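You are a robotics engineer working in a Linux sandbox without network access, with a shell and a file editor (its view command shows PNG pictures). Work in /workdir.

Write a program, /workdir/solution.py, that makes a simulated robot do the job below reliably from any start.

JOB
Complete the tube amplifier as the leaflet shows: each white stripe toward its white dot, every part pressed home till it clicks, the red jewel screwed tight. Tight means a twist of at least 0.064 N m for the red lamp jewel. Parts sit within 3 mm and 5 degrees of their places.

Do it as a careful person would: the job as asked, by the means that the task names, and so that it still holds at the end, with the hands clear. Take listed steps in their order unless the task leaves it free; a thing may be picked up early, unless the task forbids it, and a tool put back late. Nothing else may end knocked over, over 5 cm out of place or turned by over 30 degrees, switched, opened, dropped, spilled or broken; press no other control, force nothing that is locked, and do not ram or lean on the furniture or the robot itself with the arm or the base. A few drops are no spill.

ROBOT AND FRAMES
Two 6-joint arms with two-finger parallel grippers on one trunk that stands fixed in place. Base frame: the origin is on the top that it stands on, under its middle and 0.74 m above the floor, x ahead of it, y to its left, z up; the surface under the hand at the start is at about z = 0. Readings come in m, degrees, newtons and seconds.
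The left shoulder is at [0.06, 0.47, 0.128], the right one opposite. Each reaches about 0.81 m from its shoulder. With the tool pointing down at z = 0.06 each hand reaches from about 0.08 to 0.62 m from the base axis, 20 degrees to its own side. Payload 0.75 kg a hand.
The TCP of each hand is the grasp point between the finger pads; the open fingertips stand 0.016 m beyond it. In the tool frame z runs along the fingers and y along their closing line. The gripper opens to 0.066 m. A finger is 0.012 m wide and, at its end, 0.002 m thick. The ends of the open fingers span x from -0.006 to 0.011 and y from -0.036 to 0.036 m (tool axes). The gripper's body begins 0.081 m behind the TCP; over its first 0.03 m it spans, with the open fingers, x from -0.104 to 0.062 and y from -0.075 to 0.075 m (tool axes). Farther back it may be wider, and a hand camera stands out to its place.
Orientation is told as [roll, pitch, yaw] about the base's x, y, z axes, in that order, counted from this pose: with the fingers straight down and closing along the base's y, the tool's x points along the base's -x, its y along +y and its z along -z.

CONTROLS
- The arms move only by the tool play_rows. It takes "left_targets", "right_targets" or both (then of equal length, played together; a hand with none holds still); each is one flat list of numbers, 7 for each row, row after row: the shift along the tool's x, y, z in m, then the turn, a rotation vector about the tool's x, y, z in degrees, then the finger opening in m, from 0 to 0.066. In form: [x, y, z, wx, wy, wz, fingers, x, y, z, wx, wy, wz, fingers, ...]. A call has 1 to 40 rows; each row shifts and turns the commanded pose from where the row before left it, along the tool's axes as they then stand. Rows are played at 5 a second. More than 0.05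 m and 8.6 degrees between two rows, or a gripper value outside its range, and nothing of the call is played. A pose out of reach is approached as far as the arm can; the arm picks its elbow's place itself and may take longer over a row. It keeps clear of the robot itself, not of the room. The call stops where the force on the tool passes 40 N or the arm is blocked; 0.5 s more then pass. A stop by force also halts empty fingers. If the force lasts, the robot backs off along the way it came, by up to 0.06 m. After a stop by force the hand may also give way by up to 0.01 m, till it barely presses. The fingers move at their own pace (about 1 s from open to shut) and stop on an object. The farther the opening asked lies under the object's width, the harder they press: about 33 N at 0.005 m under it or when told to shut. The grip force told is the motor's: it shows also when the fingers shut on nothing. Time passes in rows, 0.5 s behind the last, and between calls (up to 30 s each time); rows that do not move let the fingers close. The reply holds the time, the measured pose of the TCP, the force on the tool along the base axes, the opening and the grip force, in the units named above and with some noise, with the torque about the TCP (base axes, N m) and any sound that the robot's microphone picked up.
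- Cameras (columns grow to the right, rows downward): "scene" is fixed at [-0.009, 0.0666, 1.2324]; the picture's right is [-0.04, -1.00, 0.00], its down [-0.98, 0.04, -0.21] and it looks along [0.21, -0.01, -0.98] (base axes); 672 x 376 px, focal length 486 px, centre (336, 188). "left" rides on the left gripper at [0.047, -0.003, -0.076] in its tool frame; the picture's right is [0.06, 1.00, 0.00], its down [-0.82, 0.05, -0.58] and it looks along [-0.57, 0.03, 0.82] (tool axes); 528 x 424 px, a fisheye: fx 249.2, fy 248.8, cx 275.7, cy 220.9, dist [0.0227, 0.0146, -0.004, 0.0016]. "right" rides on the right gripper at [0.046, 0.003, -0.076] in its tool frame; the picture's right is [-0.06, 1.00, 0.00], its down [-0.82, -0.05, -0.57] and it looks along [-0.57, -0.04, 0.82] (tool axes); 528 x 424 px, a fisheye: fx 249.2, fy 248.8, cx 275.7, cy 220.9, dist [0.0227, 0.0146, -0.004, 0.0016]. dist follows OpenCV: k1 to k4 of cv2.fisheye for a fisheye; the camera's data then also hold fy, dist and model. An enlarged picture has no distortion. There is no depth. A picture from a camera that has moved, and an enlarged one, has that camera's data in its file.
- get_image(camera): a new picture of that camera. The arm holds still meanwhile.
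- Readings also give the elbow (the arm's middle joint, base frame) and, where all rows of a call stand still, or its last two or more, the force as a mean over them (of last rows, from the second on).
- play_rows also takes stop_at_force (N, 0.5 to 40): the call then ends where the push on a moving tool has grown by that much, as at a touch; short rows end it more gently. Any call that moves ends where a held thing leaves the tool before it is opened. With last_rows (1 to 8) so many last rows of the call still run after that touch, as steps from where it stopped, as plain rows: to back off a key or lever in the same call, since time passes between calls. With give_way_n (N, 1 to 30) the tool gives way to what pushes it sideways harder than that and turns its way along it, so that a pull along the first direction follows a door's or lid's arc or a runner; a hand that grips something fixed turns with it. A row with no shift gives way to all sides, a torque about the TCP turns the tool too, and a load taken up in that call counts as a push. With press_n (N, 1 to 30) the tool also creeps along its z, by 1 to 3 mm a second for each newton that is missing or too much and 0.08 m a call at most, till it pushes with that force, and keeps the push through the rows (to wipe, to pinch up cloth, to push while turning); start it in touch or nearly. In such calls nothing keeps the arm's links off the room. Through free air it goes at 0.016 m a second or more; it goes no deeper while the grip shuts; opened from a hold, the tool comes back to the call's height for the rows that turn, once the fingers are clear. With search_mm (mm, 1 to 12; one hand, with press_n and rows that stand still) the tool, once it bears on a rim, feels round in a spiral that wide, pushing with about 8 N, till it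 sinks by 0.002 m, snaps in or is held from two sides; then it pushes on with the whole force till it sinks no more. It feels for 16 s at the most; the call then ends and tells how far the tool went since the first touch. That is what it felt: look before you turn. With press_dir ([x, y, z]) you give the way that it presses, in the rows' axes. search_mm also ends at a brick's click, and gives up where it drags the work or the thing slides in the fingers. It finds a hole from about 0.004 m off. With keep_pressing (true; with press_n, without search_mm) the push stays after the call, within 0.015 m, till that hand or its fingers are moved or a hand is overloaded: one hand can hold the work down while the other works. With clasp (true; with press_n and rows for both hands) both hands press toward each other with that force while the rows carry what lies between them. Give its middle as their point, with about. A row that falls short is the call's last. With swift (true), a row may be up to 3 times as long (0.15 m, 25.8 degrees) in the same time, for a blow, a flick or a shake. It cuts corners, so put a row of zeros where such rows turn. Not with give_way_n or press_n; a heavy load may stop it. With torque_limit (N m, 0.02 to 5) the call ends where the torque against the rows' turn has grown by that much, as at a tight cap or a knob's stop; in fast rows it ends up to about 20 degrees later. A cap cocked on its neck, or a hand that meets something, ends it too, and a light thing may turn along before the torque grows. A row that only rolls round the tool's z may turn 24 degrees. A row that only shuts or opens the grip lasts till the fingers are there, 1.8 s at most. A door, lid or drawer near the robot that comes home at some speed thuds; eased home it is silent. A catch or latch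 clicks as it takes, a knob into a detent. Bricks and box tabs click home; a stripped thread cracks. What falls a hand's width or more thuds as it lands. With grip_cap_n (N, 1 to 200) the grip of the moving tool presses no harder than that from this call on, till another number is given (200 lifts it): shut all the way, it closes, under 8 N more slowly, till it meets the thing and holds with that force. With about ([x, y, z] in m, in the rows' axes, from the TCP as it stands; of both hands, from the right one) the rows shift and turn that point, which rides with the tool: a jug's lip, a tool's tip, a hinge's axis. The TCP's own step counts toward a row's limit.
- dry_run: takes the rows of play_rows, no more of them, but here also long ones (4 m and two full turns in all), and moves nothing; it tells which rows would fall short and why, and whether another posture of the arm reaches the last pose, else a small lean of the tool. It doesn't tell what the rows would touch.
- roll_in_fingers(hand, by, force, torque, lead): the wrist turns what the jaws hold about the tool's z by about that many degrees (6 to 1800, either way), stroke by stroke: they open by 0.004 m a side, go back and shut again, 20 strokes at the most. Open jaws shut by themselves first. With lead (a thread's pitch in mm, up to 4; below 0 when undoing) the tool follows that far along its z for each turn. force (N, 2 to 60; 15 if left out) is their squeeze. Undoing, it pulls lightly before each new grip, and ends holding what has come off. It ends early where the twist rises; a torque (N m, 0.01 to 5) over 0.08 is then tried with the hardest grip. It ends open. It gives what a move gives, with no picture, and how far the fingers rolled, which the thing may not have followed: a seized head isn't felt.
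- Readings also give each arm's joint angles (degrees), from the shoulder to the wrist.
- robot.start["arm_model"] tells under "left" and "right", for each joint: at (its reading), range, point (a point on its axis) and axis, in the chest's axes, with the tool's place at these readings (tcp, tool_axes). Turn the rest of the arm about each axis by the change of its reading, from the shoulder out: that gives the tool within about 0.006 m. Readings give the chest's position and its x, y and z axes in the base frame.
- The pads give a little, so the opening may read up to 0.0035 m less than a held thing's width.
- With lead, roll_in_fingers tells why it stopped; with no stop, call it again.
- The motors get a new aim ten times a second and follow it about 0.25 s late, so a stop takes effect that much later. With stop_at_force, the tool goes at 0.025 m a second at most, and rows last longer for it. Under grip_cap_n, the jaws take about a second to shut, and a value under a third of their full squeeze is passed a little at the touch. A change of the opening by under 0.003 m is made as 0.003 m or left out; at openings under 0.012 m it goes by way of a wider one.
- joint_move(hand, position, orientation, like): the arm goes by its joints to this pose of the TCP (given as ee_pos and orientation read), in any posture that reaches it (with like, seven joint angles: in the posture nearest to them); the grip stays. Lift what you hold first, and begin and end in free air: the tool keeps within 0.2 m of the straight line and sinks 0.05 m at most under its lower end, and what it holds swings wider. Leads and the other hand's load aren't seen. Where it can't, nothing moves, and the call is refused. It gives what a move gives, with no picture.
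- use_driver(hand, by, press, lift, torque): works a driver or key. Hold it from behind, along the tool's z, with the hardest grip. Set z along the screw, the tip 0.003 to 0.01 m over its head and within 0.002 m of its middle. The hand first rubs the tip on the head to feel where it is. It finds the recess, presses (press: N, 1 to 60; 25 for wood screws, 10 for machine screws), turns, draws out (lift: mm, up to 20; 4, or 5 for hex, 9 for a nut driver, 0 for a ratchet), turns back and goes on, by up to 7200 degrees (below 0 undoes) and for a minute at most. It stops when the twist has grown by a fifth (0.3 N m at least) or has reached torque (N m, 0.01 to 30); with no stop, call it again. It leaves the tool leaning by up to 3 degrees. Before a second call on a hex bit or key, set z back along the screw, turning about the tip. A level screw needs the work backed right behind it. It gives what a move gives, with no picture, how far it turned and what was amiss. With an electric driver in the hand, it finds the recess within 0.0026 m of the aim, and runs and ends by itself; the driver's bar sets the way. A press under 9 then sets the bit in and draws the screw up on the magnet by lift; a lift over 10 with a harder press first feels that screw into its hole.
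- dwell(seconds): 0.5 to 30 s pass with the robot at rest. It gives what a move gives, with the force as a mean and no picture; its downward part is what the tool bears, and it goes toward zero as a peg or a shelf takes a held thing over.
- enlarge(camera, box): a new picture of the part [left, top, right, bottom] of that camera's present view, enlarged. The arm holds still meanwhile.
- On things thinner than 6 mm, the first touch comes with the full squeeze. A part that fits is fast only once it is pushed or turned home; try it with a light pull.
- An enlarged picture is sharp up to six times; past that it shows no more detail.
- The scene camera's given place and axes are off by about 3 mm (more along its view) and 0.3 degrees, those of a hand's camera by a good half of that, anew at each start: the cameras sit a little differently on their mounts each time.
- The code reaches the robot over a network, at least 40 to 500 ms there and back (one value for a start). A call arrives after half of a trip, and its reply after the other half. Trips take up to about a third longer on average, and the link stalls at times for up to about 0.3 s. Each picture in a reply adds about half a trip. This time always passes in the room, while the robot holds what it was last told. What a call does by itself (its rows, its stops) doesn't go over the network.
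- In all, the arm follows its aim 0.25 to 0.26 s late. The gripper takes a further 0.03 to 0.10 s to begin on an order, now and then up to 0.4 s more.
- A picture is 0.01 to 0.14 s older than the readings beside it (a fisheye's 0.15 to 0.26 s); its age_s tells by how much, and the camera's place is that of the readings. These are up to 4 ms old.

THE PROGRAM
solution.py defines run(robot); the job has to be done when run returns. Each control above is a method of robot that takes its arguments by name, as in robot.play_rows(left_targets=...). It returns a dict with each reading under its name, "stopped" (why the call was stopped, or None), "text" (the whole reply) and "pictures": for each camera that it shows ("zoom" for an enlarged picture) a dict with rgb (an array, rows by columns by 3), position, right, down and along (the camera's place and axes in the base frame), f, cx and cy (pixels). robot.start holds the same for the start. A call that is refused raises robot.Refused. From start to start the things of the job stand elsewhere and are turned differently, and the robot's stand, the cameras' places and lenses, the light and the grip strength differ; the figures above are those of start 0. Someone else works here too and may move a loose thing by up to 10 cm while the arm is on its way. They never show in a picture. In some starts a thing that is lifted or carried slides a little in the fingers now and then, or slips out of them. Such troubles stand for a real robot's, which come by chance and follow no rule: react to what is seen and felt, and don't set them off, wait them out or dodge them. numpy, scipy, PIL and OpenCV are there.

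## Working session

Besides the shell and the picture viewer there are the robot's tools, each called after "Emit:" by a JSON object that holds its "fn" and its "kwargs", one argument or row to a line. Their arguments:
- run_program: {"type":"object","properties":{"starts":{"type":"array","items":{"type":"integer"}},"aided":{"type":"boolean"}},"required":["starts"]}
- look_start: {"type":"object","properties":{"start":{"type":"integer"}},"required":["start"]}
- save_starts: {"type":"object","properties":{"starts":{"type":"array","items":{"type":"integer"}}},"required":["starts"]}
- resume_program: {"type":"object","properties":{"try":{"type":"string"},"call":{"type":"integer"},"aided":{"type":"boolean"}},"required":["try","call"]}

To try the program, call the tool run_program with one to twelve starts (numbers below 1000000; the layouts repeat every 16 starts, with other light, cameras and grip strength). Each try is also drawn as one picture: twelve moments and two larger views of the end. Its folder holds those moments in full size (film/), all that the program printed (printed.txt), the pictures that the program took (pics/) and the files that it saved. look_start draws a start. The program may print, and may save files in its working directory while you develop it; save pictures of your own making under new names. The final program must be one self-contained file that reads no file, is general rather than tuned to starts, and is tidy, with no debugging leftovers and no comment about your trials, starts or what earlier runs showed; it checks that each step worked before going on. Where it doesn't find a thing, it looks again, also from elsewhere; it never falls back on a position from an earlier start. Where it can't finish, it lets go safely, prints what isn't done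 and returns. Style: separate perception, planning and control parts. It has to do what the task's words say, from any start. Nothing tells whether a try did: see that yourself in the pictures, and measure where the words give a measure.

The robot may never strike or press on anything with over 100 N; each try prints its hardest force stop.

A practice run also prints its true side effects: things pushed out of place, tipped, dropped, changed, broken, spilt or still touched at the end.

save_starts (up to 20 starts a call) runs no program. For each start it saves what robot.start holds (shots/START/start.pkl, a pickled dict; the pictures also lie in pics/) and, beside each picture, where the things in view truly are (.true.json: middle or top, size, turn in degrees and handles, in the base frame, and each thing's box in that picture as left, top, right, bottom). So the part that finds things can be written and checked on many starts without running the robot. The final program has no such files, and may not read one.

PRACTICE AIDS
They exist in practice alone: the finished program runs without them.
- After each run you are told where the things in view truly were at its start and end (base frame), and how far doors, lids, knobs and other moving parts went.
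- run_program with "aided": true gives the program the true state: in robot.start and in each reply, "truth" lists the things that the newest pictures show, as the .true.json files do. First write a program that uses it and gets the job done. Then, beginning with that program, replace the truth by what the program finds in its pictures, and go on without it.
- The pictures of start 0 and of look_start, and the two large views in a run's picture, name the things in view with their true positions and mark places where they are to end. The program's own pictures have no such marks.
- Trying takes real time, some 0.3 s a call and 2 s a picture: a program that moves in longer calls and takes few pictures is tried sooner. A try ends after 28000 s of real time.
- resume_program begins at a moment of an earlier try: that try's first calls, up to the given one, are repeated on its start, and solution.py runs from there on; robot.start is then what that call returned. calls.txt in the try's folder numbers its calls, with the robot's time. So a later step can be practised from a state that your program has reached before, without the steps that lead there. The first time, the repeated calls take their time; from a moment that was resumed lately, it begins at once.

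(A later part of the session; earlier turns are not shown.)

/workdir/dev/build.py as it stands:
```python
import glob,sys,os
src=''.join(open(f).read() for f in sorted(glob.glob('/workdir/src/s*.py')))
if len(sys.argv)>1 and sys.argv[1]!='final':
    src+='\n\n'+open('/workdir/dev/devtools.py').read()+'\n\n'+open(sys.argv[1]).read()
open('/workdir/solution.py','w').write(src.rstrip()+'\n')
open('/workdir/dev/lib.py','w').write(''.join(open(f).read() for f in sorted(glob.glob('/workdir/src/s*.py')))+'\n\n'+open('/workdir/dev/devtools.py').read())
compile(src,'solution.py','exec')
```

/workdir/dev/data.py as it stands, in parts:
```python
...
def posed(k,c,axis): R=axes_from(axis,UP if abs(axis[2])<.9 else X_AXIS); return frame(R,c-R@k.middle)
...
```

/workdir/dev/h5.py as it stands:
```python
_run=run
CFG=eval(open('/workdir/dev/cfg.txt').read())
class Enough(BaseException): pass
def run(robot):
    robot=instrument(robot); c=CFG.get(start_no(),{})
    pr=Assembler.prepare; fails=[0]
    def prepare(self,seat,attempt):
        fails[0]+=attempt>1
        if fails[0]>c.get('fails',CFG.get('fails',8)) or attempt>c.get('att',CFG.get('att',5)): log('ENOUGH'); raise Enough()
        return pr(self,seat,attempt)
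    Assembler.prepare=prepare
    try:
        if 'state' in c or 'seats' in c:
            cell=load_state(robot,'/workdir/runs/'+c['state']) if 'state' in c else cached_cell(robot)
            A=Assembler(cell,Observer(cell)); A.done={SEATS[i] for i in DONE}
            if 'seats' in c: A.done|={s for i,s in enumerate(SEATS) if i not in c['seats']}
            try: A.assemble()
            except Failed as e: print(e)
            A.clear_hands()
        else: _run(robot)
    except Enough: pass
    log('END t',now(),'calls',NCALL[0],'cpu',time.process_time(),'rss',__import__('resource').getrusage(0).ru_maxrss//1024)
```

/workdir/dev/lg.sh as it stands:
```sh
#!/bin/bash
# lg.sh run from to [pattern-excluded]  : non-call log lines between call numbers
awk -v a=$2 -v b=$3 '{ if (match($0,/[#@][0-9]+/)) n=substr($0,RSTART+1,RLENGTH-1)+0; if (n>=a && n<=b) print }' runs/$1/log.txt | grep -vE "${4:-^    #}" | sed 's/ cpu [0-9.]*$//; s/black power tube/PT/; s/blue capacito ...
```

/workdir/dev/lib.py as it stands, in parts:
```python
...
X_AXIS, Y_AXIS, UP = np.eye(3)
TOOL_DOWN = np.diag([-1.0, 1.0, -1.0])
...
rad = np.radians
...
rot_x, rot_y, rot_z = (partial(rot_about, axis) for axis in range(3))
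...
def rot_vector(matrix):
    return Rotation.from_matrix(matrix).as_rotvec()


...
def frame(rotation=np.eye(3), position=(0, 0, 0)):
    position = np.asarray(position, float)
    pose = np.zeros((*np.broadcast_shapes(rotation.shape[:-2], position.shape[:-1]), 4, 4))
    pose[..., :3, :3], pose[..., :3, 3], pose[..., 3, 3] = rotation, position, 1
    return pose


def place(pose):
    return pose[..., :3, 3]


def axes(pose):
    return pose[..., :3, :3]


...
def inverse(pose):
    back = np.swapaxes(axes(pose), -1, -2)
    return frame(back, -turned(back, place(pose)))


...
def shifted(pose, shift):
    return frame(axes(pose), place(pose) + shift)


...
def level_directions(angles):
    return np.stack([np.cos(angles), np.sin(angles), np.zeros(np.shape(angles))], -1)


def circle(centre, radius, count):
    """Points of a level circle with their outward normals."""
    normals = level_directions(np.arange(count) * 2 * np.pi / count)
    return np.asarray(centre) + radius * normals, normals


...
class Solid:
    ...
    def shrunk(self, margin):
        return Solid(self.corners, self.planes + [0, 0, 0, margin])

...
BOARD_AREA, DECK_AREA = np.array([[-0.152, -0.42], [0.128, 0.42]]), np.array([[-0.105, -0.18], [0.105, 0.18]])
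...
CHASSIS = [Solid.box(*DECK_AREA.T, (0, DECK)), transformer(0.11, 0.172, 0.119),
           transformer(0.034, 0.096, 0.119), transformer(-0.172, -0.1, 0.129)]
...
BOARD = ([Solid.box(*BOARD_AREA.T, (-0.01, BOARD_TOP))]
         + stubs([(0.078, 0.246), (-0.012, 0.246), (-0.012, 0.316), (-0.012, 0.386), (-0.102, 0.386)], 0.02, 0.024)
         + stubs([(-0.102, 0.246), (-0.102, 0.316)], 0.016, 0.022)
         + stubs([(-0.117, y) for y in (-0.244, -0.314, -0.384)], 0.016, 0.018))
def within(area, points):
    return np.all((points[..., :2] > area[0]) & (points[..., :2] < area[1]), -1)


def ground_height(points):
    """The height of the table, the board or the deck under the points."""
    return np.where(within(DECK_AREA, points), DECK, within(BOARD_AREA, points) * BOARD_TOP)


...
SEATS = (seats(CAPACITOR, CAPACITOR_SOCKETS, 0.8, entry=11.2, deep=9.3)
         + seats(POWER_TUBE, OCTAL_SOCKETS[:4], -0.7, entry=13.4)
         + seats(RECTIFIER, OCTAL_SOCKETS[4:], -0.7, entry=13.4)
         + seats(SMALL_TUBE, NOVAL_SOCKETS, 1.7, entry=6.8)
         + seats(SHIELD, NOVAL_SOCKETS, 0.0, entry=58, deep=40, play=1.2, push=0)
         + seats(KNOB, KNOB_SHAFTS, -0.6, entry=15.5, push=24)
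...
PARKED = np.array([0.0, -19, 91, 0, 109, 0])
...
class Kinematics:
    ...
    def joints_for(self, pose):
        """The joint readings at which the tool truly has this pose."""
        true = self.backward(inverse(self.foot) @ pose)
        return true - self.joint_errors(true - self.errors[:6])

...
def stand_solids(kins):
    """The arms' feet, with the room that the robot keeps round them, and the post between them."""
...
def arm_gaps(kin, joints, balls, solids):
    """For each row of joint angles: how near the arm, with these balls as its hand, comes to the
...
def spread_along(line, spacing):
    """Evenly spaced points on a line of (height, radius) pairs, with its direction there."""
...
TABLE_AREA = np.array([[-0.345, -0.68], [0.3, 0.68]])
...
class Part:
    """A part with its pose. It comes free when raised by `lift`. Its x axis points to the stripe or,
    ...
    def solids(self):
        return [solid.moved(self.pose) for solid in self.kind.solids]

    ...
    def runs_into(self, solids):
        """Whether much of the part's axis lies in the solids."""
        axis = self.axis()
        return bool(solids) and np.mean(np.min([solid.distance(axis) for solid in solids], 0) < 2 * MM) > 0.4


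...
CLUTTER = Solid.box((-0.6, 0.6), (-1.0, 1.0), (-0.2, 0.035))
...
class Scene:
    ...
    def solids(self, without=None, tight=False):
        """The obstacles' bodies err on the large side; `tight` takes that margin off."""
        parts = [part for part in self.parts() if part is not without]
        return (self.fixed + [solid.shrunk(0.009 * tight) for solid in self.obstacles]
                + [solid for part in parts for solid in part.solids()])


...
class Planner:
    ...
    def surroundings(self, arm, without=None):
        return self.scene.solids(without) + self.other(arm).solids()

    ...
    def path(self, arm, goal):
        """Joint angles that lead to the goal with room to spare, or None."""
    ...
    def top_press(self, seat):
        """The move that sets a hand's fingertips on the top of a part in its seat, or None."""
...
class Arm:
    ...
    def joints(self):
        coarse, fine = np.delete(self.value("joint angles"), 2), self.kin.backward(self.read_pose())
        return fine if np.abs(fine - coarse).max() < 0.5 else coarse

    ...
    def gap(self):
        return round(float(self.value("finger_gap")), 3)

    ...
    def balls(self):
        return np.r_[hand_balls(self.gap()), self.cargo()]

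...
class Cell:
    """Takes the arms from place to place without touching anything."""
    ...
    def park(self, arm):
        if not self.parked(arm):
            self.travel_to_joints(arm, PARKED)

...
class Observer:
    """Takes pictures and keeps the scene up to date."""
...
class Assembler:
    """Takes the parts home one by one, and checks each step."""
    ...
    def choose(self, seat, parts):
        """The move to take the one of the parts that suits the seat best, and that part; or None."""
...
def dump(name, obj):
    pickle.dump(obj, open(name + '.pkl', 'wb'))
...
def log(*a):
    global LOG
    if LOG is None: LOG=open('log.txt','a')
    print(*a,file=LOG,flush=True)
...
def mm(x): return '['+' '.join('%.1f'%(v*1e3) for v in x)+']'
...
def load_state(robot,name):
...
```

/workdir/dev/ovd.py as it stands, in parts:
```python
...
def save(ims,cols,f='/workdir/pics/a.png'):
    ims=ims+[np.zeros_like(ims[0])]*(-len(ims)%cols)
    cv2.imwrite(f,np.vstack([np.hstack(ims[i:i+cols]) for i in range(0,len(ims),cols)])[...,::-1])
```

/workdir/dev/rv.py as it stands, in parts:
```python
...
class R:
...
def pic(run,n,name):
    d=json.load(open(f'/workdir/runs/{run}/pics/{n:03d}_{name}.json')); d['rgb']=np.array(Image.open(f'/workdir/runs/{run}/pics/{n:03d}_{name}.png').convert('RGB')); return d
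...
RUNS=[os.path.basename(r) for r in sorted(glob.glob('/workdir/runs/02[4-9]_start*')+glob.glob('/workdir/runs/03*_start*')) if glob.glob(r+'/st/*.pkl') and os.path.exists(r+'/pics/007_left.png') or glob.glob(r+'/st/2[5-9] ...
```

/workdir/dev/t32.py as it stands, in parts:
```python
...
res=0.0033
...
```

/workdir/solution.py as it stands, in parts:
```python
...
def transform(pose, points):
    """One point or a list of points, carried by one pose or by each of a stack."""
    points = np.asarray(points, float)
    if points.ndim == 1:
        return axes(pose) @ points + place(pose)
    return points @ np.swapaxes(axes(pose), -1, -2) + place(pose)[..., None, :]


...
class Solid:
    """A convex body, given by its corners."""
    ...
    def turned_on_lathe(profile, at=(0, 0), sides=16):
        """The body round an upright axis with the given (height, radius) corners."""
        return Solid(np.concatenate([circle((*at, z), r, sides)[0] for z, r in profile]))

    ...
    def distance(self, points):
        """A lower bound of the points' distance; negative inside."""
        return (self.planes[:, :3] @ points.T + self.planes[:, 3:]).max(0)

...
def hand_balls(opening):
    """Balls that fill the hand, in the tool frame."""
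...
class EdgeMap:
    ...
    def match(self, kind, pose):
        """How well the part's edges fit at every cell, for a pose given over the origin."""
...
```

```bash
cd /workdir; python3 dev/build.py dev/h5.py; cp dev/final_v1.py solution.py; cd dev; cat > t61.py <<'EOF'
from rv import *
run='030_start174'
names={int(m[1]):m[2] for f in os.listdir(f'/workdir/runs/{run}/pics') if (m:=re.match(r'(\d+)_(\w+)\.png',f))}
T={int(l.split()[0]):float(l.split()[1]) for l in open(f'/workdir/runs/{run}/calls.txt') if l.split()[0].isdigit()}
order=sorted(names)
print([(n,names[n]) for n in order[:40]])
for n in order:
    if 1700<T.get(n,0)<2300:
        d=json.load(open(f'/workdir/runs/{run}/pics/{n:03d}_{names[n]}.json')); print(n,T[n],names[n],np.round(d['position'],3),np.round(d['along'],2))
EOF
python3 t61.py | cut -c1-600 | head -120
```

```text
[(0, 'right'), (7, 'left'), (11, 'left'), (14, 'left'), (18, 'left'), (22, 'left'), (26, 'left'), (29, 'left'), (33, 'left'), (37, 'left'), (42, 'right'), (46, 'right'), (49, 'right'), (53, 'right'), (57, 'right'), (61, 'right'), (64, 'right'), (68, 'right'), (72, 'right'), (77, 'zoom'), (78, 'zoom'), (79, 'left'), (82, 'left'), (86, 'zoom'), (87, 'zoom'), (88, 'left'), (91, 'left'), (95, 'zoom'), (96, 'zoom'), (97, 'left'), (100, 'left'), (104, 'zoom'), (105, 'zoom'), (106, 'left'), (109, 'left'), (113, 'zoom'), (114, 'zoom'), (115, 'left'), (118, 'left'), (121, 'zoom')]
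1257 1700.8 zoom [ 0.13  -0.017  0.2  ] [ 0.82  0.23 -0.53]
1277 1723.3 zoom [ 0.37  -0.295  0.162] [ 0.55 -0.23 -0.81]
1292 1739.5 zoom [ 0.259 -0.019  0.177] [ 0.26  0.54 -0.8 ]
1294 1740.7 zoom [0.034 0.08  0.167] [ 0.95  0.12 -0.27]
1321 1768.6 zoom [ 0.257 -0.022  0.192] [ 0.26  0.55 -0.8 ]
1322 1769.7 zoom [0.033 0.081 0.165] [ 0.96  0.11 -0.27]
1345 1805.6 zoom [ 0.078 -0.124  0.126] [ 0.82 -0.28 -0.5 ]
1359 1820.8 zoom [ 0.236 -0.044  0.175] [ 0.54  0.26 -0.8 ]
1361 1823.5 zoom [0.053 0.075 0.163] [ 0.92 -0.06 -0.39]
1384 1869.0 zoom [ 0.229 -0.047  0.195] [ 0.58  0.23 -0.78]
1385 1870.8 zoom [0.054 0.076 0.161] [ 0.92 -0.06 -0.39]
1390 1875.2 zoom [ 0.084 -0.311  0.162] [-0.14  0.32 -0.94]
1405 1885.7 zoom [0.323 0.154 0.347] [ 0.42 -0.45 -0.79]
1406 1886.8 zoom [0.323 0.154 0.347] [ 0.42 -0.45 -0.79]
1409 1888.7 zoom [0.158 0.075 0.353] [ 0.18 -0.6  -0.78]
1410 1889.8 zoom [0.158 0.075 0.353] [ 0.18 -0.6  -0.78]
1413 1891.7 zoom [ 0.26  -0.032  0.347] [-0.19  0.2  -0.96]
1414 1892.7 zoom [ 0.26  -0.032  0.347] [-0.19  0.2  -0.96]
1418 1895.7 zoom [ 0.244 -0.472  0.35 ] [ 0.6  -0.06 -0.8 ]
1419 1895.8 zoom [ 0.244 -0.472  0.35 ] [ 0.6  -0.06 -0.8 ]
1422 1901.6 zoom [ 0.183 -0.333  0.347] [ 0.44  0.39 -0.81]
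1423 1901.7 zoom [ 0.183 -0.333  0.347] [ 0.44  0.39 -0.81]
1426 1904.6 zoom [ 0.043 -0.288  0.351] [ 0.   0.6 -0.8]
1427 1904.7 zoom [ 0.043 -0.288  0.351] [ 0.   0.6 -0.8]
1430 1907.6 zoom [ 0.068 -0.155  0.347] [ 0.08  0.58 -0.81]
1431 1907.7 zoom [ 0.068 -0.155  0.347] [ 0.08  0.58 -0.81]
1434 1914.1 zoom [ 0.238 -0.213  0.347] [ 0.38  0.45 -0.81]
1435 1915.1 zoom [ 0.238 -0.213  0.347] [ 0.38  0.45 -0.81]
1438 1917.3 zoom [ 0.364 -0.39   0.346] [ 0.58  0.1  -0.81]
1439 1918.4 zoom [ 0.364 -0.39   0.346] [ 0.58  0.1  -0.81]
1442 1920.5 zoom [ 0.323 -0.151  0.349] [ 0.45  0.45 -0.77]
1443 1921.6 zoom [ 0.323 -0.151  0.349] [ 0.45  0.45 -0.77]
1446 1923.2 zoom [ 0.159 -0.064  0.348] [ 0.21  0.61 -0.77]
1447 1924.3 zoom [ 0.159 -0.064  0.348] [ 0.21  0.61 -0.77]
1451 1927.3 zoom [0.238 0.512 0.349] [ 0.55  0.17 -0.82]
1452 1927.4 zoom [0.238 0.512 0.349] [ 0.55  0.17 -0.82]
1455 1930.5 zoom [0.208 0.371 0.349] [ 0.48 -0.31 -0.82]
1456 1930.6 zoom [0.208 0.371 0.349] [ 0.48 -0.31 -0.82]
1459 1933.2 zoom [0.089 0.294 0.35 ] [ 0.11 -0.57 -0.81]
1460 1933.3 zoom [0.089 0.294 0.35 ] [ 0.11 -0.57 -0.81]
1463 1936.6 zoom [0.139 0.173 0.351] [ 0.18 -0.55 -0.82]
1464 1936.7 zoom [0.139 0.173 0.351] [ 0.18 -0.55 -0.82]
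1467 1939.6 zoom [0.289 0.26  0.347] [ 0.45 -0.35 -0.82]
1468 1939.7 zoom [0.289 0.26  0.347] [ 0.45 -0.35 -0.82]
1472 1945.7 zoom [0.369 0.455 0.35 ] [ 0.58  0.02 -0.82]
1473 1945.8 zoom [0.369 0.455 0.35 ] [ 0.58  0.02 -0.82]
1476 1948.6 zoom [0.452 0.588 0.347] [ 0.57  0.23 -0.79]
1477 1948.8 zoom [0.452 0.588 0.347] [ 0.57  0.23 -0.79]
1480 1951.6 zoom [0.466 0.395 0.343] [ 0.61 -0.06 -0.79]
1481 1951.7 zoom [0.466 0.395 0.343] [ 0.61 -0.06 -0.79]
1484 1990.9 zoom [0.38  0.218 0.353] [ 0.51 -0.35 -0.78]
1485 1991.0 zoom [0.38  0.218 0.353] [ 0.51 -0.35 -0.78]
1488 1994.3 zoom [0.24  0.103 0.348] [ 0.31 -0.54 -0.79]
1489 1996.9 zoom [0.24  0.103 0.348] [ 0.31 -0.54 -0.79]
1492 2002.9 zoom [0.362 0.021 0.349] [-0.22  0.15 -0.96]
1493 2004.0 zoom [0.362 0.021 0.349] [-0.22  0.15 -0.96]
1496 2008.1 zoom [0.503 0.159 0.349] [-0.26  0.07 -0.96]
1497 2009.2 zoom [0.503 0.159 0.349] [-0.26  0.07 -0.96]
1500 2011.3 zoom [0.585 0.337 0.35 ] [-0.26 -0.03 -0.96]
1501 2012.4 zoom [0.585 0.337 0.35 ] [-0.26 -0.03 -0.96]
1505 2015.6 zoom [ 0.239 -0.511  0.349] [ 0.58 -0.18 -0.8 ]
1506 2015.6 zoom [ 0.239 -0.511  0.349] [ 0.58 -0.18 -0.8 ]
1509 2018.9 zoom [ 0.209 -0.362  0.35 ] [ 0.51  0.29 -0.81]
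1510 2019.0 zoom [ 0.209 -0.362  0.35 ] [ 0.51  0.29 -0.81]
1513 2022.1 zoom [ 0.082 -0.29   0.35 ] [ 0.13  0.59 -0.8 ]
1514 2022.1 zoom [ 0.082 -0.29   0.35 ] [ 0.13  0.59 -0.8 ]
1517 2025.2 zoom [ 0.135 -0.164  0.348] [ 0.2   0.56 -0.81]
1518 2025.3 zoom [ 0.135 -0.164  0.348] [ 0.2   0.56 -0.81]
1521 2028.1 zoom [ 0.289 -0.258  0.348] [ 0.47  0.36 -0.8 ]
1522 2028.2 zoom [ 0.289 -0.258  0.348] [ 0.47  0.36 -0.8 ]
1525 2031.1 zoom [ 0.374 -0.453  0.349] [ 0.59 -0.02 -0.81]
1526 2031.2 zoom [ 0.374 -0.453  0.349] [ 0.59 -0.02 -0.81]
1529 2034.2 zoom [ 0.466 -0.396  0.349] [ 0.63  0.05 -0.78]
1530 2034.3 zoom [ 0.466 -0.396  0.349] [ 0.63  0.05 -0.78]
1533 2040.8 zoom [ 0.385 -0.213  0.35 ] [ 0.53  0.35 -0.77]
1534 2040.8 zoom [ 0.385 -0.213  0.35 ] [ 0.53  0.35 -0.77]
1537 2043.8 zoom [ 0.239 -0.097  0.35 ] [ 0.33  0.54 -0.77]
1538 2043.9 zoom [ 0.239 -0.097  0.35 ] [ 0.33  0.54 -0.77]
1541 2046.8 zoom [ 0.366 -0.022  0.355] [-0.24 -0.09 -0.97]
1542 2046.9 zoom [ 0.366 -0.022  0.355] [-0.24 -0.09 -0.97]
1545 2053.7 zoom [ 0.505 -0.162  0.349] [-0.27  0.   -0.96]
1546 2054.8 zoom [ 0.505 -0.162  0.349] [-0.27  0.   -0.96]
1549 2056.8 zoom [ 0.587 -0.341  0.35 ] [-0.25  0.09 -0.96]
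1550 2057.9 zoom [ 0.587 -0.341  0.35 ] [-0.25  0.09 -0.96]
1555 2061.1 left [0.187 0.108 0.263] [ 0.79 -0.01 -0.61]
1558 2064.5 left [0.255 0.207 0.25 ] [ 0.48 -0.53 -0.7 ]
1561 2066.5 left [0.387 0.208 0.227] [-0.28 -0.8  -0.53]
1564 2067.8 left [0.173 0.133 0.25 ] [ 0.77  0.17 -0.61]
1568 2070.8 zoom [0.24  0.458 0.35 ] [ 0.58 -0.01 -0.82]
1569 2072.6 zoom [0.24  0.458 0.35 ] [ 0.58 -0.01 -0.82]
1572 2073.9 zoom [0.169 0.331 0.35 ] [ 0.37 -0.44 -0.82]
1573 2075.9 zoom [0.169 0.331 0.35 ] [ 0.36 -0.44 -0.82]
1576 2077.2 zoom [0.031 0.294 0.351] [-0.07 -0.58 -0.81]
1577 2078.8 zoom [0.031 0.294 0.351] [-0.07 -0.58 -0.81]
1580 2080.1 zoom [0.214 0.201 0.348] [ 0.31 -0.48 -0.82]
1581 2085.0 zoom [0.214 0.201 0.348] [ 0.31 -0.48 -0.82]
1584 2086.3 zoom [0.35  0.363 0.35 ] [ 0.55 -0.15 -0.82]
1585 2087.9 zoom [0.35  0.363 0.35 ] [ 0.55 -0.15 -0.82]
1588 2089.2 zoom [0.352 0.569 0.35 ] [ 0.53  0.24 -0.81]
1589 2091.0 zoom [0.352 0.569 0.35 ] [ 0.53  0.24 -0.81]
1592 2092.3 zoom [0.471 0.459 0.345] [ 0.61  0.03 -0.8 ]
1593 2098.0 zoom [0.471 0.459 0.345] [ 0.61  0.03 -0.8 ]
1596 2130.2 zoom [0.422 0.277 0.348] [ 0.57 -0.26 -0.78]
1597 2130.3 zoom [0.422 0.277 0.348] [ 0.57 -0.26 -0.78]
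1600 2133.5 zoom [0.289 0.133 0.352] [ 0.38 -0.49 -0.78]
1601 2133.6 zoom [0.289 0.133 0.352] [ 0.38 -0.49 -0.78]
1604 2136.6 zoom [ 0.207 -0.049  0.351] [-0.17  0.21 -0.96]
1605 2136.8 zoom [ 0.207 -0.049  0.351] [-0.17  0.21 -0.96]
1608 2139.4 zoom [0.387 0.038 0.35 ] [-0.23  0.14 -0.96]
1609 2139.5 zoom [0.387 0.038 0.35 ] [-0.23  0.14 -0.96]
1612 2142.3 zoom [0.518 0.182 0.35 ] [-0.26  0.05 -0.96]
1613 2142.5 zoom [0.518 0.182 0.35 ] [-0.26  0.05 -0.96]
1617 2145.6 zoom [ 0.241 -0.452  0.35 ] [ 0.6   0.01 -0.8 ]
1618 2147.3 zoom [ 0.241 -0.452  0.35 ] [ 0.6   0.01 -0.8 ]
1621 2148.6 zoom [ 0.168 -0.32   0.349] [ 0.4   0.44 -0.81]
1622 2150.2 zoom [ 0.168 -0.32   0.349] [ 0.4   0.44 -0.81]
1625 2151.5 zoom [ 0.025 -0.291  0.35 ] [-0.05  0.59 -0.8 ]
1626 2153.2 zoom [ 0.025 -0.291  0.35 ] [-0.05  0.59 -0.8 ]
1629 2154.5 zoom [ 0.212 -0.195  0.347] [ 0.33  0.49 -0.8 ]
```

```bash
cd /workdir; sed -n '/^1386 /,/^1404 /p' runs/030_start174/calls.txt; cd dev; cat > t62.py <<'EOF'
from rv import *
run='030_start174'
ims=[cv2.resize(pic(run,n,'zoom')['rgb'],(400,400)) for n in (1390,1418,1419,1422,1423,1426,1427,1509,1510,1513,1514,1621)]
Image.fromarray(np.vstack([np.hstack(ims[i:i+4]) for i in (0,4,8)])).save('/workdir/pics/a.png')
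EOF
python3 t62.py
```

```text
1386 1871.9 s dwell
1387 1872.2 s enlarge
1388 1872.3 s enlarge
1389 1874.1 s play_rows
1390 1875.2 s dwell
1391 1875.3 s enlarge
1392 1875.5 s enlarge
1393 1876.7 s play_rows
1394 1877.8 s dwell
1395 1877.9 s enlarge
1396 1878.0 s enlarge
1397 1879.7 s play_rows
1398 1880.8 s dwell
1399 1880.8 s enlarge
1400 1880.9 s enlarge
1401 1882.8 s play_rows
1402 1883.9 s dwell
1403 1883.9 s enlarge
1404 1884.1 s enlarge
```

View /workdir/pics/a.png

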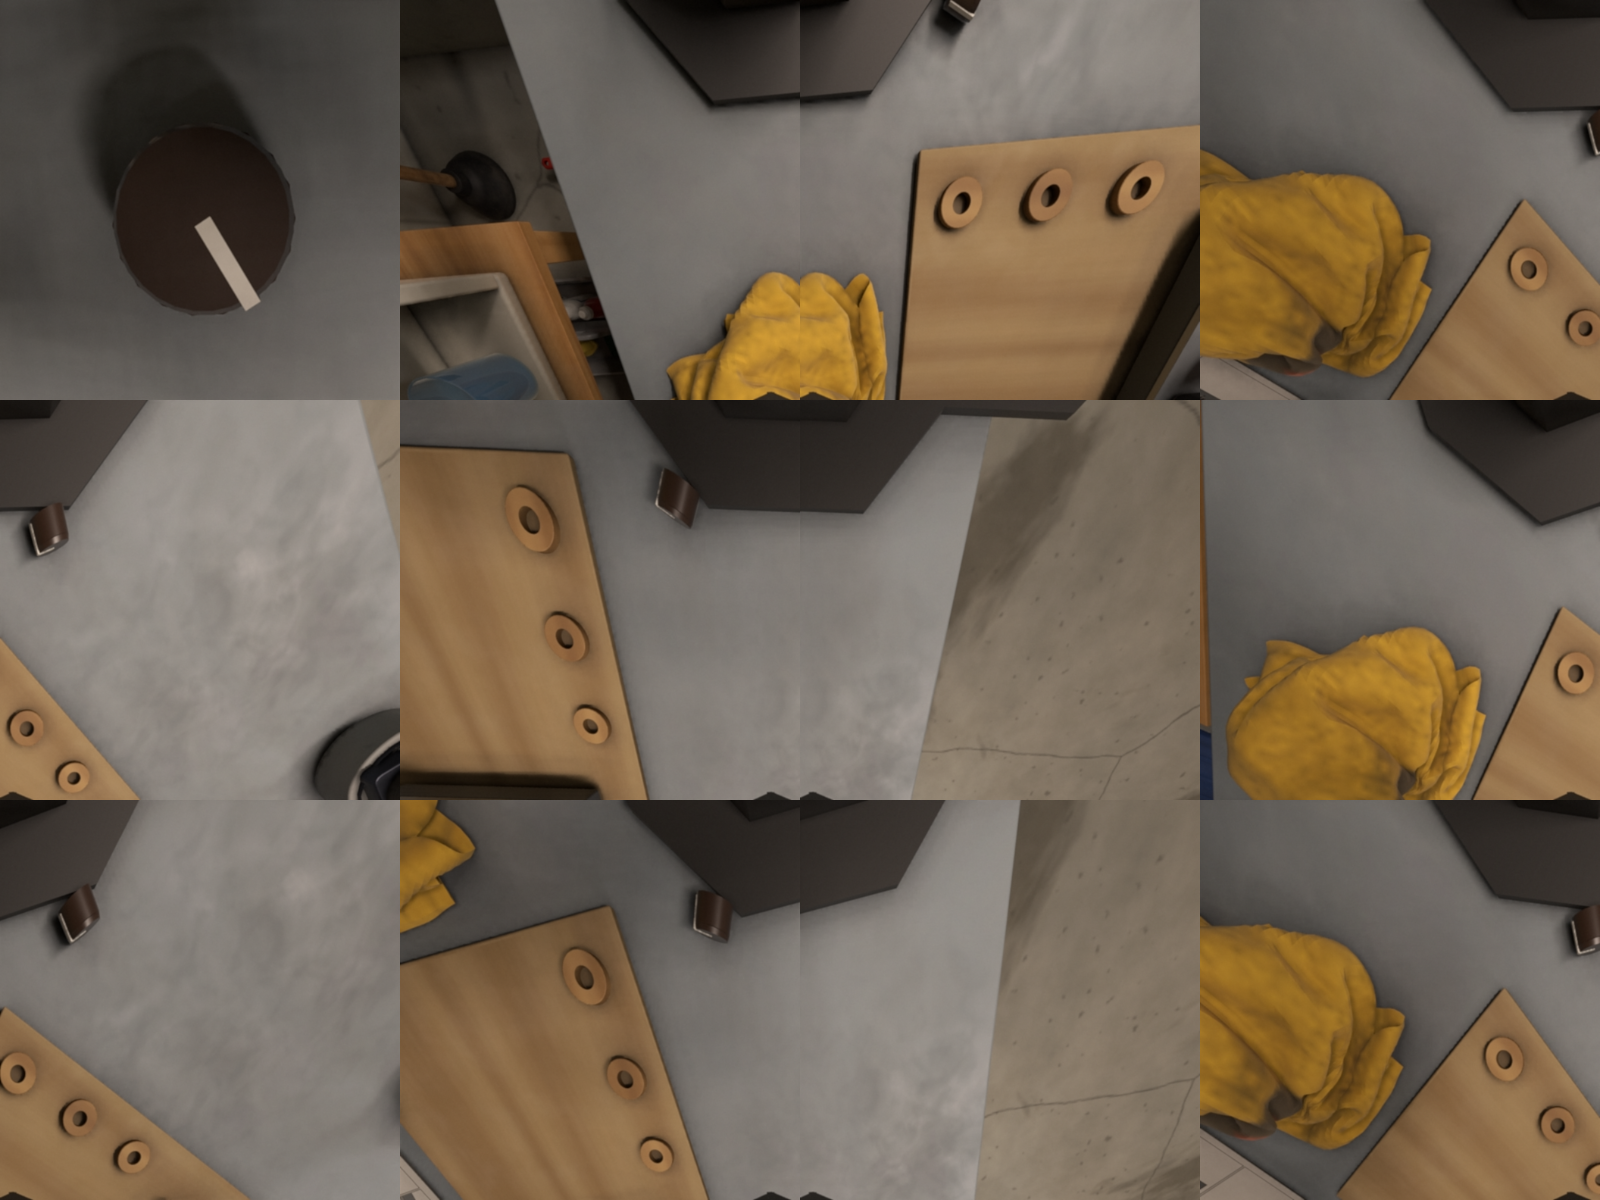

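```bash
cd /workdir; cat > dev/e20.py <<'EOF'
def run(robot):
    cell=Cell(robot); arm=cell.arms[1]; kin=arm.kin; cell.scene.fixed+=stand_solids([a.kin for a in cell.arms])
    cell.park(cell.arms[0]); cell.park(arm)
    out=[]
    def dry(poses,opening):
        rows=[]; last=arm.command
        for p in poses:
            s=inverse(last)@p; rows+=[*place(s),*np.degrees(rot_vector(axes(s))),opening]; last=p
        return robot.dry_run(right_targets=[float(v) for v in rows])['text']
    for heading in (58,80):
      for tilt in (0,15,30,45):
        for roll in (0,180,90):
          for z in (0.018,0.035) if heading==58 and roll==0 else (0.018,):
            turn=rot_z(rad(heading)); R=turn@rot_y(rad(tilt))@rot_z(rad(roll*0.95))@TOOL_DOWN
            rs=np.arange(0.17,0.06,-0.003)
            poses=[frame(R,kin.shoulder*[1,1,0]+turn@[0.2,0,0.15])]+[frame(R,kin.shoulder*[1,1,0]+turn@[r,0,z]) for r in rs]
            t=dry(poses,0.033); out.append((heading,tilt,roll,z,t))
            print(heading,tilt,roll,z,t[:260].replace('\n',' | '))
    dump('dry',out)
EOF
python3 dev/build.py dev/e20.py
```

```text
(no output)
```

Emit:
{"fn": "run_program", "kwargs": {
  "starts": [174]
}}

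```text
start 174: the program ran to its end; ended at 10 s after 32 calls; force stops 0; side effects: none; picture: runs/031_start174/film.png
truly, at the start (base frame, m): amplifier chassis middle [0.347, 0.03, 0.069], turned -90.0 degrees; small tube middle [0.175, 0.06, 0.01], turned -156.0 degrees; small tube middle [0.369, -0.311, 0.019], turned 143.0 degrees; small tube middle [0.249, -0.379, 0.019], turned 99.0 degrees; blue capacitor middle [0.182, 0.098, 0.022], turned -83.0 degrees; blue capacitor middle [0.561, 0.309, 0.016], turned -45.0 degrees; brown rectifier tube middle [0.216, 0.498, 0.017], turned 161.0 degrees; black power tube middle [0.335, 0.275, 0.058], turned -113.0 degrees; black power tube middle [0.17, 0.318, 0.019], turned 149.0 degrees; black power tube middle [0.129, 0.318, 0.015], turned 138.0 degrees; black power tube middle [0.526, 0.061, 0.015], turned -30.0 degrees; tube shield middle [0.26, -0.236, 0.022], turned -38.0 degrees; tube shield middle [0.3, -0.285, 0.04], turned -78.0 degrees; tube shield middle [0.359, -0.371, 0.022], turned 97.0 degrees; pointer knob middle [0.185, -0.155, 0.015], turned -143.0 degrees; pointer knob middle [0.093, -0.314, 0.01], turned -116.0 degrees
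truly, at the end (base frame, m): amplifier chassis middle [0.347, 0.03, 0.069], turned -90.0 degrees; small tube middle [0.175, 0.06, 0.01], turned -156.0 degrees; small tube middle [0.369, -0.311, 0.019], turned 143.0 degrees; small tube middle [0.249, -0.379, 0.019], turned 99.0 degrees; blue capacitor middle [0.182, 0.098, 0.022], turned -83.0 degrees; blue capacitor middle [0.561, 0.309, 0.016], turned -45.0 degrees; brown rectifier tube middle [0.216, 0.498, 0.017], turned 161.0 degrees; black power tube middle [0.335, 0.275, 0.058], turned -113.0 degrees; black power tube middle [0.17, 0.318, 0.019], turned 149.0 degrees; black power tube middle [0.129, 0.318, 0.015], turned 138.0 degrees; black power tube middle [0.526, 0.061, 0.015], turned -30.0 degrees; tube shield middle [0.26, -0.236, 0.022], turned -38.0 degrees; tube shield middle [0.3, -0.285, 0.04], turned -78.0 degrees; tube shield middle [0.359, -0.371, 0.022], turned 97.0 degrees; pointer knob middle [0.185, -0.155, 0.015], turned -143.0 degrees; pointer knob middle [0.093, -0.314, 0.01], turned -116.0 degrees
36, 37, 38 (row 5: the arm would meet the robot's body; short by 0.005 m and 0.0 degrees; no clear posture r
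80 15 0 0.018 right hand would fall short: row 20, 21, 22, 23, 24, 25, 26, 27, 28, 29, 30, 31, 32, 33, 34, 35, 36, 37, 38 (row 20: the arm would meet the robot's body; short by 0.004 m and 0.0 degrees; no clear posture reaches the last pose from here)
80 15 180 0.018 right hand would fall short: row 1, 2, 3, 4, 5, 6, 7, 8, 9, 10, 11, 12, 13, 14, 15, 16, 17, 18, 19, 20, 21, 22, 23, 24, 25, 26, 27, 28, 29, 30, 31, 32, 33, 34, 35, 36, 37, 38 (row 1: joint 6 at its end (1 is at the shoulder); short by 0.03 m and 9.0 degrees; n
80 15 90 0.018 right hand would fall short: row 9, 10, 11, 12, 13, 14, 15, 16, 17, 18, 19, 20, 21, 22, 23, 24, 25, 26, 27, 28, 29, 30, 31, 32, 33, 34, 35, 36, 37, 38 (row 9: the arm would meet the robot's body; short by 0.003 m and 0.0 degrees; no clear posture reaches the l
80 30 0 0.018 right hand would fall short: row 22, 23, 24, 25, 26, 27, 28, 29, 30, 31, 32, 33, 34, 35, 36, 37, 38 (row 22: the arm would meet the robot's body; short by 0.003 m and 0.0 degrees; no clear posture reaches the last pose from here)
80 30 180 0.018 right hand would fall short: row 1, 2, 3, 4, 5, 6, 7, 8, 9, 10, 11, 12, 13, 14, 15, 16, 17, 18, 19, 20, 21, 22, 23, 24, 25, 26, 27, 28, 29, 30, 31, 32, 33, 34, 35, 36, 37, 38 (row 1: joint 6 at its end (1 is at the shoulder); short by 0.032 m and 11.0 degrees;
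80 30 90 0.018 right hand would fall short: row 13, 14, 15, 16, 17, 18, 19, 20, 21, 22, 23, 24, 25, 26, 27, 28, 29, 30, 31, 32, 33, 34, 35, 36, 37, 38 (row 13: the arm would meet the robot's body; short by 0.005 m and 0.0 degrees; no clear posture reaches the last pose from 
80 45 0 0.018 right hand would fall short: row 24, 25, 26, 27, 28, 29, 30, 31, 32, 33, 34, 35, 36, 37, 38 (row 24: the arm would meet the robot's body; short by 0.006 m and 0.0 degrees; no clear posture reaches the last pose from here)
80 45 180 0.018 right hand would fall short: row 1, 2, 3, 4, 5, 6, 7, 8, 9, 10, 11, 12, 13, 14, 15, 16, 17, 18, 19, 20, 21, 22, 23, 24, 25, 26, 27, 28, 29, 30, 31, 32, 33, 34, 35, 36, 37, 38 (row 1: joint 6 at its end (1 is at the shoulder); short by 0.033 m and 11.0 degrees;
80 45 90 0.018 right hand would fall short: row 14, 15, 16, 17, 18, 19, 20, 21, 22, 23, 24, 25, 26, 27, 28, 29, 30, 31, 32, 33, 34, 35, 36, 37, 38 (row 14: the arm would meet the robot's body; short by 0.005 m and 0.0 degrees; no clear posture reaches the last pose from here
```

```bash
cd /workdir; cp dev/final_v1.py solution.py; python3 - <<'EOF'
import pickle,re
for h,t,r,z,x in pickle.load(open('/workdir/runs/031_start174/dry.pkl','rb')):
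    m=re.search(r'\(row (\d+): ([^;]*); short by ([\d.]+)',x)
    print(h,t,r,z, 'ok' if not m else ('rmin %.3f'%(0.17-0.003*(int(m[1])-2)+float(m[3])), m[2][:30]))
EOF
```

```text
58 0 0 0.018 ('rmin 0.139', "the arm would meet the robot's")
58 0 0 0.035 ('rmin 0.138', "the arm would meet the robot's")
58 0 180 0.018 ('rmin 0.193', 'joint 6 at its end (1 is at th')
58 0 90 0.018 ('rmin 0.191', "the arm would meet the robot's")
58 15 0 0.018 ('rmin 0.124', "the arm would meet the robot's")
58 15 0 0.035 ('rmin 0.124', "the arm would meet the robot's")
58 15 180 0.018 ('rmin 0.196', 'joint 6 at its end (1 is at th')
58 15 90 0.018 ('rmin 0.162', "the arm would meet the robot's")
58 30 0 0.018 ('rmin 0.119', "the arm would meet the robot's")
58 30 0 0.035 ('rmin 0.125', "the arm would meet the robot's")
58 30 180 0.018 ('rmin 0.198', 'joint 6 at its end (1 is at th')
58 30 90 0.018 ('rmin 0.151', "the arm would meet the robot's")
58 45 0 0.018 ('rmin 0.115', "the arm would meet the robot's")
58 45 0 0.035 ('rmin 0.128', "the arm would meet the robot's")
58 45 180 0.018 ('rmin 0.199', 'joint 6 at its end (1 is at th')
58 45 90 0.018 ('rmin 0.149', "the arm would meet the robot's")
80 0 0 0.018 ('rmin 0.153', "the arm would meet the robot's")
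80 0 180 0.018 ('rmin 0.198', 'joint 6 at its end (1 is at th')
80 0 90 0.018 ('rmin 0.166', "the arm would meet the robot's")
80 15 0 0.018 ('rmin 0.120', "the arm would meet the robot's")
80 15 180 0.018 ('rmin 0.203', 'joint 6 at its end (1 is at th')
80 15 90 0.018 ('rmin 0.152', "the arm would meet the robot's")
80 30 0 0.018 ('rmin 0.113', "the arm would meet the robot's")
80 30 180 0.018 ('rmin 0.205', 'joint 6 at its end (1 is at th')
80 30 90 0.018 ('rmin 0.142', "the arm would meet the robot's")
80 45 0 0.018 ('rmin 0.110', "the arm would meet the robot's")
80 45 180 0.018 ('rmin 0.206', 'joint 6 at its end (1 is at th')
80 45 90 0.018 ('rmin 0.139', "the arm would meet the robot's")
```

```bash
cd /workdir; python3 dev/build.py dev/h5.py; cp dev/final_v1.py solution.py; cd dev; cat > t63.py <<'EOF'
from rv import *
sh=np.array([0.06,-0.47,0])
for h,t,r,z,x in pickle.load(open('/workdir/runs/031_start174/dry.pkl','rb')):
    m=re.search(r'\(row (\d+): ([^;]*); short by ([\d.]+)',x)
    if 'body' not in m[2] or m[1]=='1': continue
    rm=0.17-0.003*(int(m[1])-2)+float(m[3])
    P=frame(rot_y(rad(t))@rot_z(rad(r*0.95))@TOOL_DOWN,[rm,0,z])
    B=hand_balls(0.033); C=transform(P,B[:,:3]); rr=np.hypot(C[:,0],C[:,1])-B[:,3]
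    prof=[rr[(C[:,2]>a)&(C[:,2]<=b)].min(initial=9) for a,b in zip((-1,0.01,0.02,0.035,0.05,0.07,0.09,0.12,0.15),(0.01,0.02,0.035,0.05,0.07,0.09,0.12,0.15,0.2))]
    S=Solid.turned_on_lathe([(0, 0.113), (0.055, 0.125), (0.095, 0.124), (0.17, 0.078)],sides=40)
    print(h,t,r,z,'rmin %.3f'%rm,'gap %.1f'%(1e3*(S.distance(C)-B[:,3]).min()),np.round(np.array(prof)*1e3).astype(int))
EOF
python3 t63.py; sed -n 1,3p /workdir/runs/031_start174/printed.txt; python3 -c "
import pickle
s=pickle.load(open('/workdir/shots/14/start.pkl','rb')); print(s['arm_model']['right']['point'][:2], s['chest position'])"
```

```text
58 0 0 0.018 rmin 0.139 gap -42.2 [130 130 128 124 121 114  74 101  97]
58 0 0 0.035 rmin 0.138 gap -34.2 [9000 9000  129  127  123  120   73   73   96]
58 0 90 0.018 rmin 0.191 gap -3.0 [170 168 163 157 153 147 114 114 146]
58 15 0 0.018 rmin 0.124 gap -30.1 [113 113 115 117 117 117  82  85 120]
58 15 0 0.035 rmin 0.124 gap -21.2 [9000  122  113  115  117  117  117   82  116]
58 15 90 0.018 rmin 0.162 gap 1.8 [139 139 138 137 136 136 131 111 156]
58 30 0 0.018 rmin 0.119 gap -11.0 [105 107 112 118 123 126 101 108 151]
58 30 0 0.035 rmin 0.125 gap -7.7 [9000 9000  111  115  124  129  132  107  157]
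58 30 90 0.018 rmin 0.151 gap 9.9 [157 127 129 132 135 141 146 128 182]
58 45 0 0.018 rmin 0.115 gap -14.2 [103  99 106 119 129 143 122 132 207]
58 45 0 0.035 rmin 0.128 gap -7.4 [9000 9000  112  118  132  142  156  135  193]
58 45 90 0.018 rmin 0.149 gap 7.1 [150 125 125 132 144 155 171 156 239]
80 0 0 0.018 rmin 0.153 gap -30.3 [144 144 142 138 134 128  88 115 110]
80 0 90 0.018 rmin 0.166 gap -23.7 [145 143 138 132 128 122  89  89 122]
80 15 0 0.018 rmin 0.120 gap -33.5 [109 109 111 113 113 113  78  81 116]
80 15 90 0.018 rmin 0.152 gap -6.5 [129 129 128 127 126 126 121 101 146]
80 30 0 0.018 rmin 0.113 gap -16.1 [ 99 101 106 112 117 120  95 102 145]
80 30 90 0.018 rmin 0.142 gap 1.1 [148 118 120 123 126 132 137 119 173]
80 45 0 0.018 rmin 0.110 gap -18.5 [ 98  94 101 114 124 138 117 127 202]
80 45 90 0.018 rmin 0.139 gap -2.6 [140 115 115 122 134 145 161 146 230]
58 0 0 0.018 right hand would fall short: row 14, 15, 16, 17, 18, 19, 20, 21, 22, 23, 24, 25, 26, 27, 28, 29, 30, 31, 32, 33, 34, 35, 36, 37, 38 (row 14: the arm would meet the robot's body; short by 0.005 m and 0.0 degrees; no clear posture reaches the last pose from here
58 0 0 0.035 right hand would fall short: row 14, 15, 16, 17, 18, 19, 20, 21, 22, 23, 24, 25, 26, 27, 28, 29, 30, 31, 32, 33, 34, 35, 36, 37, 38 (row 14: the arm would meet the robot's body; short by 0.004 m and 0.0 degrees; no clear posture reaches the last pose from here
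58 0 180 0.018 right hand would fall short: row 1, 2, 3, 4, 5, 6, 7, 8, 9, 10, 11, 12, 13, 14, 15, 16, 17, 18, 19, 20, 21, 22, 23, 24, 25, 26, 27, 28, 29, 30, 31, 32, 33, 34, 35, 36, 37, 38 (row 1: joint 6 at its end (1 is at the shoulder); short by 0.02 m and 9.0 degrees; n
[[0.06, -0.47, -0.048], [0.06, -0.47, 0.0]] [-0.0, 0.0002, 0.1278]
```

```bash
cd /workdir/dev; cat t60.py | head -40; cat > t64.py <<'EOF'
from rv import *
import time
rng=np.random.default_rng(int(sys.argv[1])); N=int(sys.argv[2]); res=[]
STATES={}
for run in [r for r in RUNS if r.startswith('027')]:
    for l in open(f'/workdir/runs/{run}/log.txt'):
        m=re.match(r'FILL@(\d+) t\d+ (\d+) .* attempt 1$',l)
        if m: STATES.setdefault(int(m[2]),[]).append(f'/workdir/runs/{run}/st/{m[1]}.pkl')
def physical(cell):
    sc=cell.scene; out=[('chassis',s) for s in CHASSIS[:1]]+[('board',BOARD[0])]+[('ring',s) for s in BOARD[1:]]
    for a in cell.arms:
        c=a.kin.true_shoulder[:2]; out.append(('foot',Solid(np.concatenate([[*c,z]+0.11*level_directions(rad(np.arange(8)*45+22.5)) for z in (0,0.008)]))))
    out.append(('post',Solid.turned_on_lathe([(0,0.05),(0.03,0.05)],np.mean([a.kin.true_shoulder[:2] for a in cell.arms],0)-[0.06,0])))
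    out+=[('obst',s.shrunk(0.009)) for s in sc.obstacles]+[('part',s) for p in sc.loose for s in p.solids()]
    return out
while len(res)<N:
    si=int(rng.integers(17)); f=STATES[si][rng.integers(7)]; cell=load_state(R(),f); seat=SEATS[si]; k=seat.kind; sc=cell.scene
    src=[p for p in sc.loose if p.kind is k]
    if not src: continue
    p0=src[rng.integers(len(src))]; sc.loose.remove(p0)
    share=rng.random(); at=(p0.middle*(1-share)+share*np.array([-0.17,0,0]))[:2]+rng.normal(0,0.02,2)
    g=float(ground_height(np.r_[at,0]))
    if g>0.05: continue
    h=rng.uniform(0,2*np.pi); ax=level_directions(h); side=np.cross(ax,UP); P=physical(cell)
    pts=np.concatenate([circle(UP*z,r,16)[0] for o in k.outlines for z,r in spread_along(o,0.004)[0]])
    def hit(c,g):
        pose=posed(k,np.r_[c,g+k.radius],ax); q=transform(pose,pts)
        return next((n for n,s in P if s.distance(q).min()<-1e-4),None),pose
    n,pose=hit(at,g)
    if n: continue
    for d in range(100):
        nxt=at+side[:2]*0.002; g2=min(g,float(ground_height(np.r_[nxt,0]))) if within(BOARD_AREA+[[-k.radius],[k.radius]],np.r_[nxt,0])==0 else g
        n,p2=hit(nxt,g2)
        if n or not within(TABLE_AREA,np.r_[nxt,0]): break
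        at,g,pose=nxt,g2,p2
    if not n: continue
    part=Part(k,pose@frame(rot_z(rng.uniform(0,6.28)))); sc.loose.append(part); A=Assembler(cell,Observer(cell))
    import lib
    if len(sys.argv)>3:
        feet=sc.fixed[-4:]; sc.fixed=sc.fixed[:-4]; sc.obstacles+=feet
    seen=not part.runs_into([s for s in sc.solids(part,tight=True)])
    ch=A.choose(seat,[part]); res.append((n,k.name,seen,bool(ch)))
    if not(seen and ch): print(n,k.name,mm(part.middle),'%.0f'%np.degrees(h),'seen',seen,'pick',bool(ch),flush=True)
for n in sorted({r[0] for r in res}):
    x=[r for r in res if r[0]==n]; print(n,len(x),'unseen',sum(not r[2] for r in x),'unpickable',sum(not r[3] for r in x))
EOF
(time python3 t64.py 0 150) > /tmp/a.txt 2>&1 & python3 t64.py 0 150 x > /tmp/b.txt 2>&1; wait; cat /tmp/a.txt; tail -9 /tmp/b.txt
```

```text
from rv import *
def go(run,pos):
    D=pickle.load(open(f'/workdir/data/cand_{run}.pkl','rb'))
    for n in sorted(int(os.path.basename(f)[:-4]) for f in glob.glob(f'/workdir/runs/{run}/st/*.pkl')):
        cell=load_state(R(),f'/workdir/runs/{run}/st/{n}.pkl'); sc=cell.scene
        sc.obstacles=find_obstacles(D['votes'].astype(int),sc.fixed)
        ps=[p for p in sc.loose if length(p.middle[:2]-np.array(pos)*MM)<0.01]
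        if not ps: break
        p=ps[0]; seat=next(s for s in SEATS if s.kind is p.kind)
        ms=[cell.planner.pick(cell.arms[int(pos[1]<0)],p,seat,t) for t in (False,True)]
        print(run,n,['%.1f %s %s'%(m.cost,mm(place(m.pose)),m.arm.kin.joints_for(m.pose).round()) if m else None for m in ms],[(o.kind.name,round(length(o.middle-p.middle)*1e3)) for o in sc.loose if o is not p and length(o.middle-p.middle)<.1])
go('026_start142',(-218,289)); go('026_start139',(-133,457))
post black power tube [-296.2 16.4 16.0] 294 seen True pick False
foot small tube [-268.4 -376.8 10.3] 336 seen True pick False
obst pointer knob [20.2 -458.9 12.9] 346 seen True pick False
post pointer knob [-282.2 -34.1 12.9] 217 seen True pick False
obst pointer knob [-31.7 -472.6 12.9] 71 seen True pick False
chassis red jewel [-85.6 -190.1 19.2] 124 seen True pick False
post pointer knob [-283.7 -13.2 12.9] 236 seen True pick False
chassis pointer knob [-119.0 -88.1 21.9] 140 seen True pick False
chassis pointer knob [-85.8 -195.4 21.9] 136 seen True pick False
chassis small tube [-19.9 -191.2 19.3] 178 seen True pick False
chassis pointer knob [-4.8 -195.9 21.9] 147 seen True pick False
post pointer knob [-312.9 -81.8 12.9] 253 seen True pick False
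post pointer knob [-296.5 -63.5 12.9] 249 seen True pick False
board 81 unseen 0 unpickable 0
chassis 23 unseen 0 unpickable 5
foot 7 unseen 0 unpickable 1
obst 4 unseen 0 unpickable 2
part 11 unseen 0 unpickable 0
post 12 unseen 0 unpickable 5
ring 12 unseen 0 unpickable 0

real	3m0.463s
user	2m59.415s
sys	0m1.860s
post pointer knob [-312.9 -81.8 12.9] 253 seen True pick False
post pointer knob [-296.5 -63.5 12.9] 249 seen True pick False
board 81 unseen 0 unpickable 0
chassis 23 unseen 0 unpickable 5
foot 7 unseen 0 unpickable 0
obst 4 unseen 0 unpickable 2
part 11 unseen 0 unpickable 0
post 12 unseen 0 unpickable 2
ring 12 unseen 0 unpickable 0
```

```bash
cd /workdir/dev; ./lg.sh 027_start156 1030 1066 XXXX 200 | cut -c1-220 | head -70; cat > t65.py <<'EOF'
from rv import *
cell=load_state(R(),'/workdir/runs/027_start156/st/1049.pkl'); P=cell.planner; seat=SEATS[11]; sc=cell.scene
m=P.top_press(seat); arm=m.arm; proud=place(sc.seated[seat].pose)[2]-place(seat.pose)[2]
goal=arm.kin.joints_for(shifted(m.pose,(proud+0.02)*UP))
print(arm.name,m.cost,proud,[a.joints().round() for a in cell.arms],goal.round(),arm.gap(),[mm(place(a.pose())) for a in cell.arms])
solids=P.surroundings(arm)
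print(arm_gaps(arm.kin,np.stack([arm.joints(),goal]),arm.balls(),solids),arm_gaps(arm.kin,np.stack([arm.joints(),goal]),arm.balls(),[CLUTTER]))
for i in range(6): print(P.path(arm,goal) is not None,end=' ')
print('park',P.path(arm,PARKED) is not None)
EOF
python3 t65.py
```

```text
left 0.5874284644778625 0.0018863401021807433 [array([ 58.,  10.,  90.,   0.,  79., -37.]), array([  88.,   20.,  111., -124.,   49.,  -86.])] [  59.   10.   91.    0.   78. -110.] 0.037 ['[-70.1 93.5 163.0]', '[-125.5 22.8 157.2]']
[0.0258 0.0198] [0.03 0.03]
True True True True True True park Trueawk: fatal: cannot open file `runs/027_start156/log.txt' for reading: No such file or directory
```

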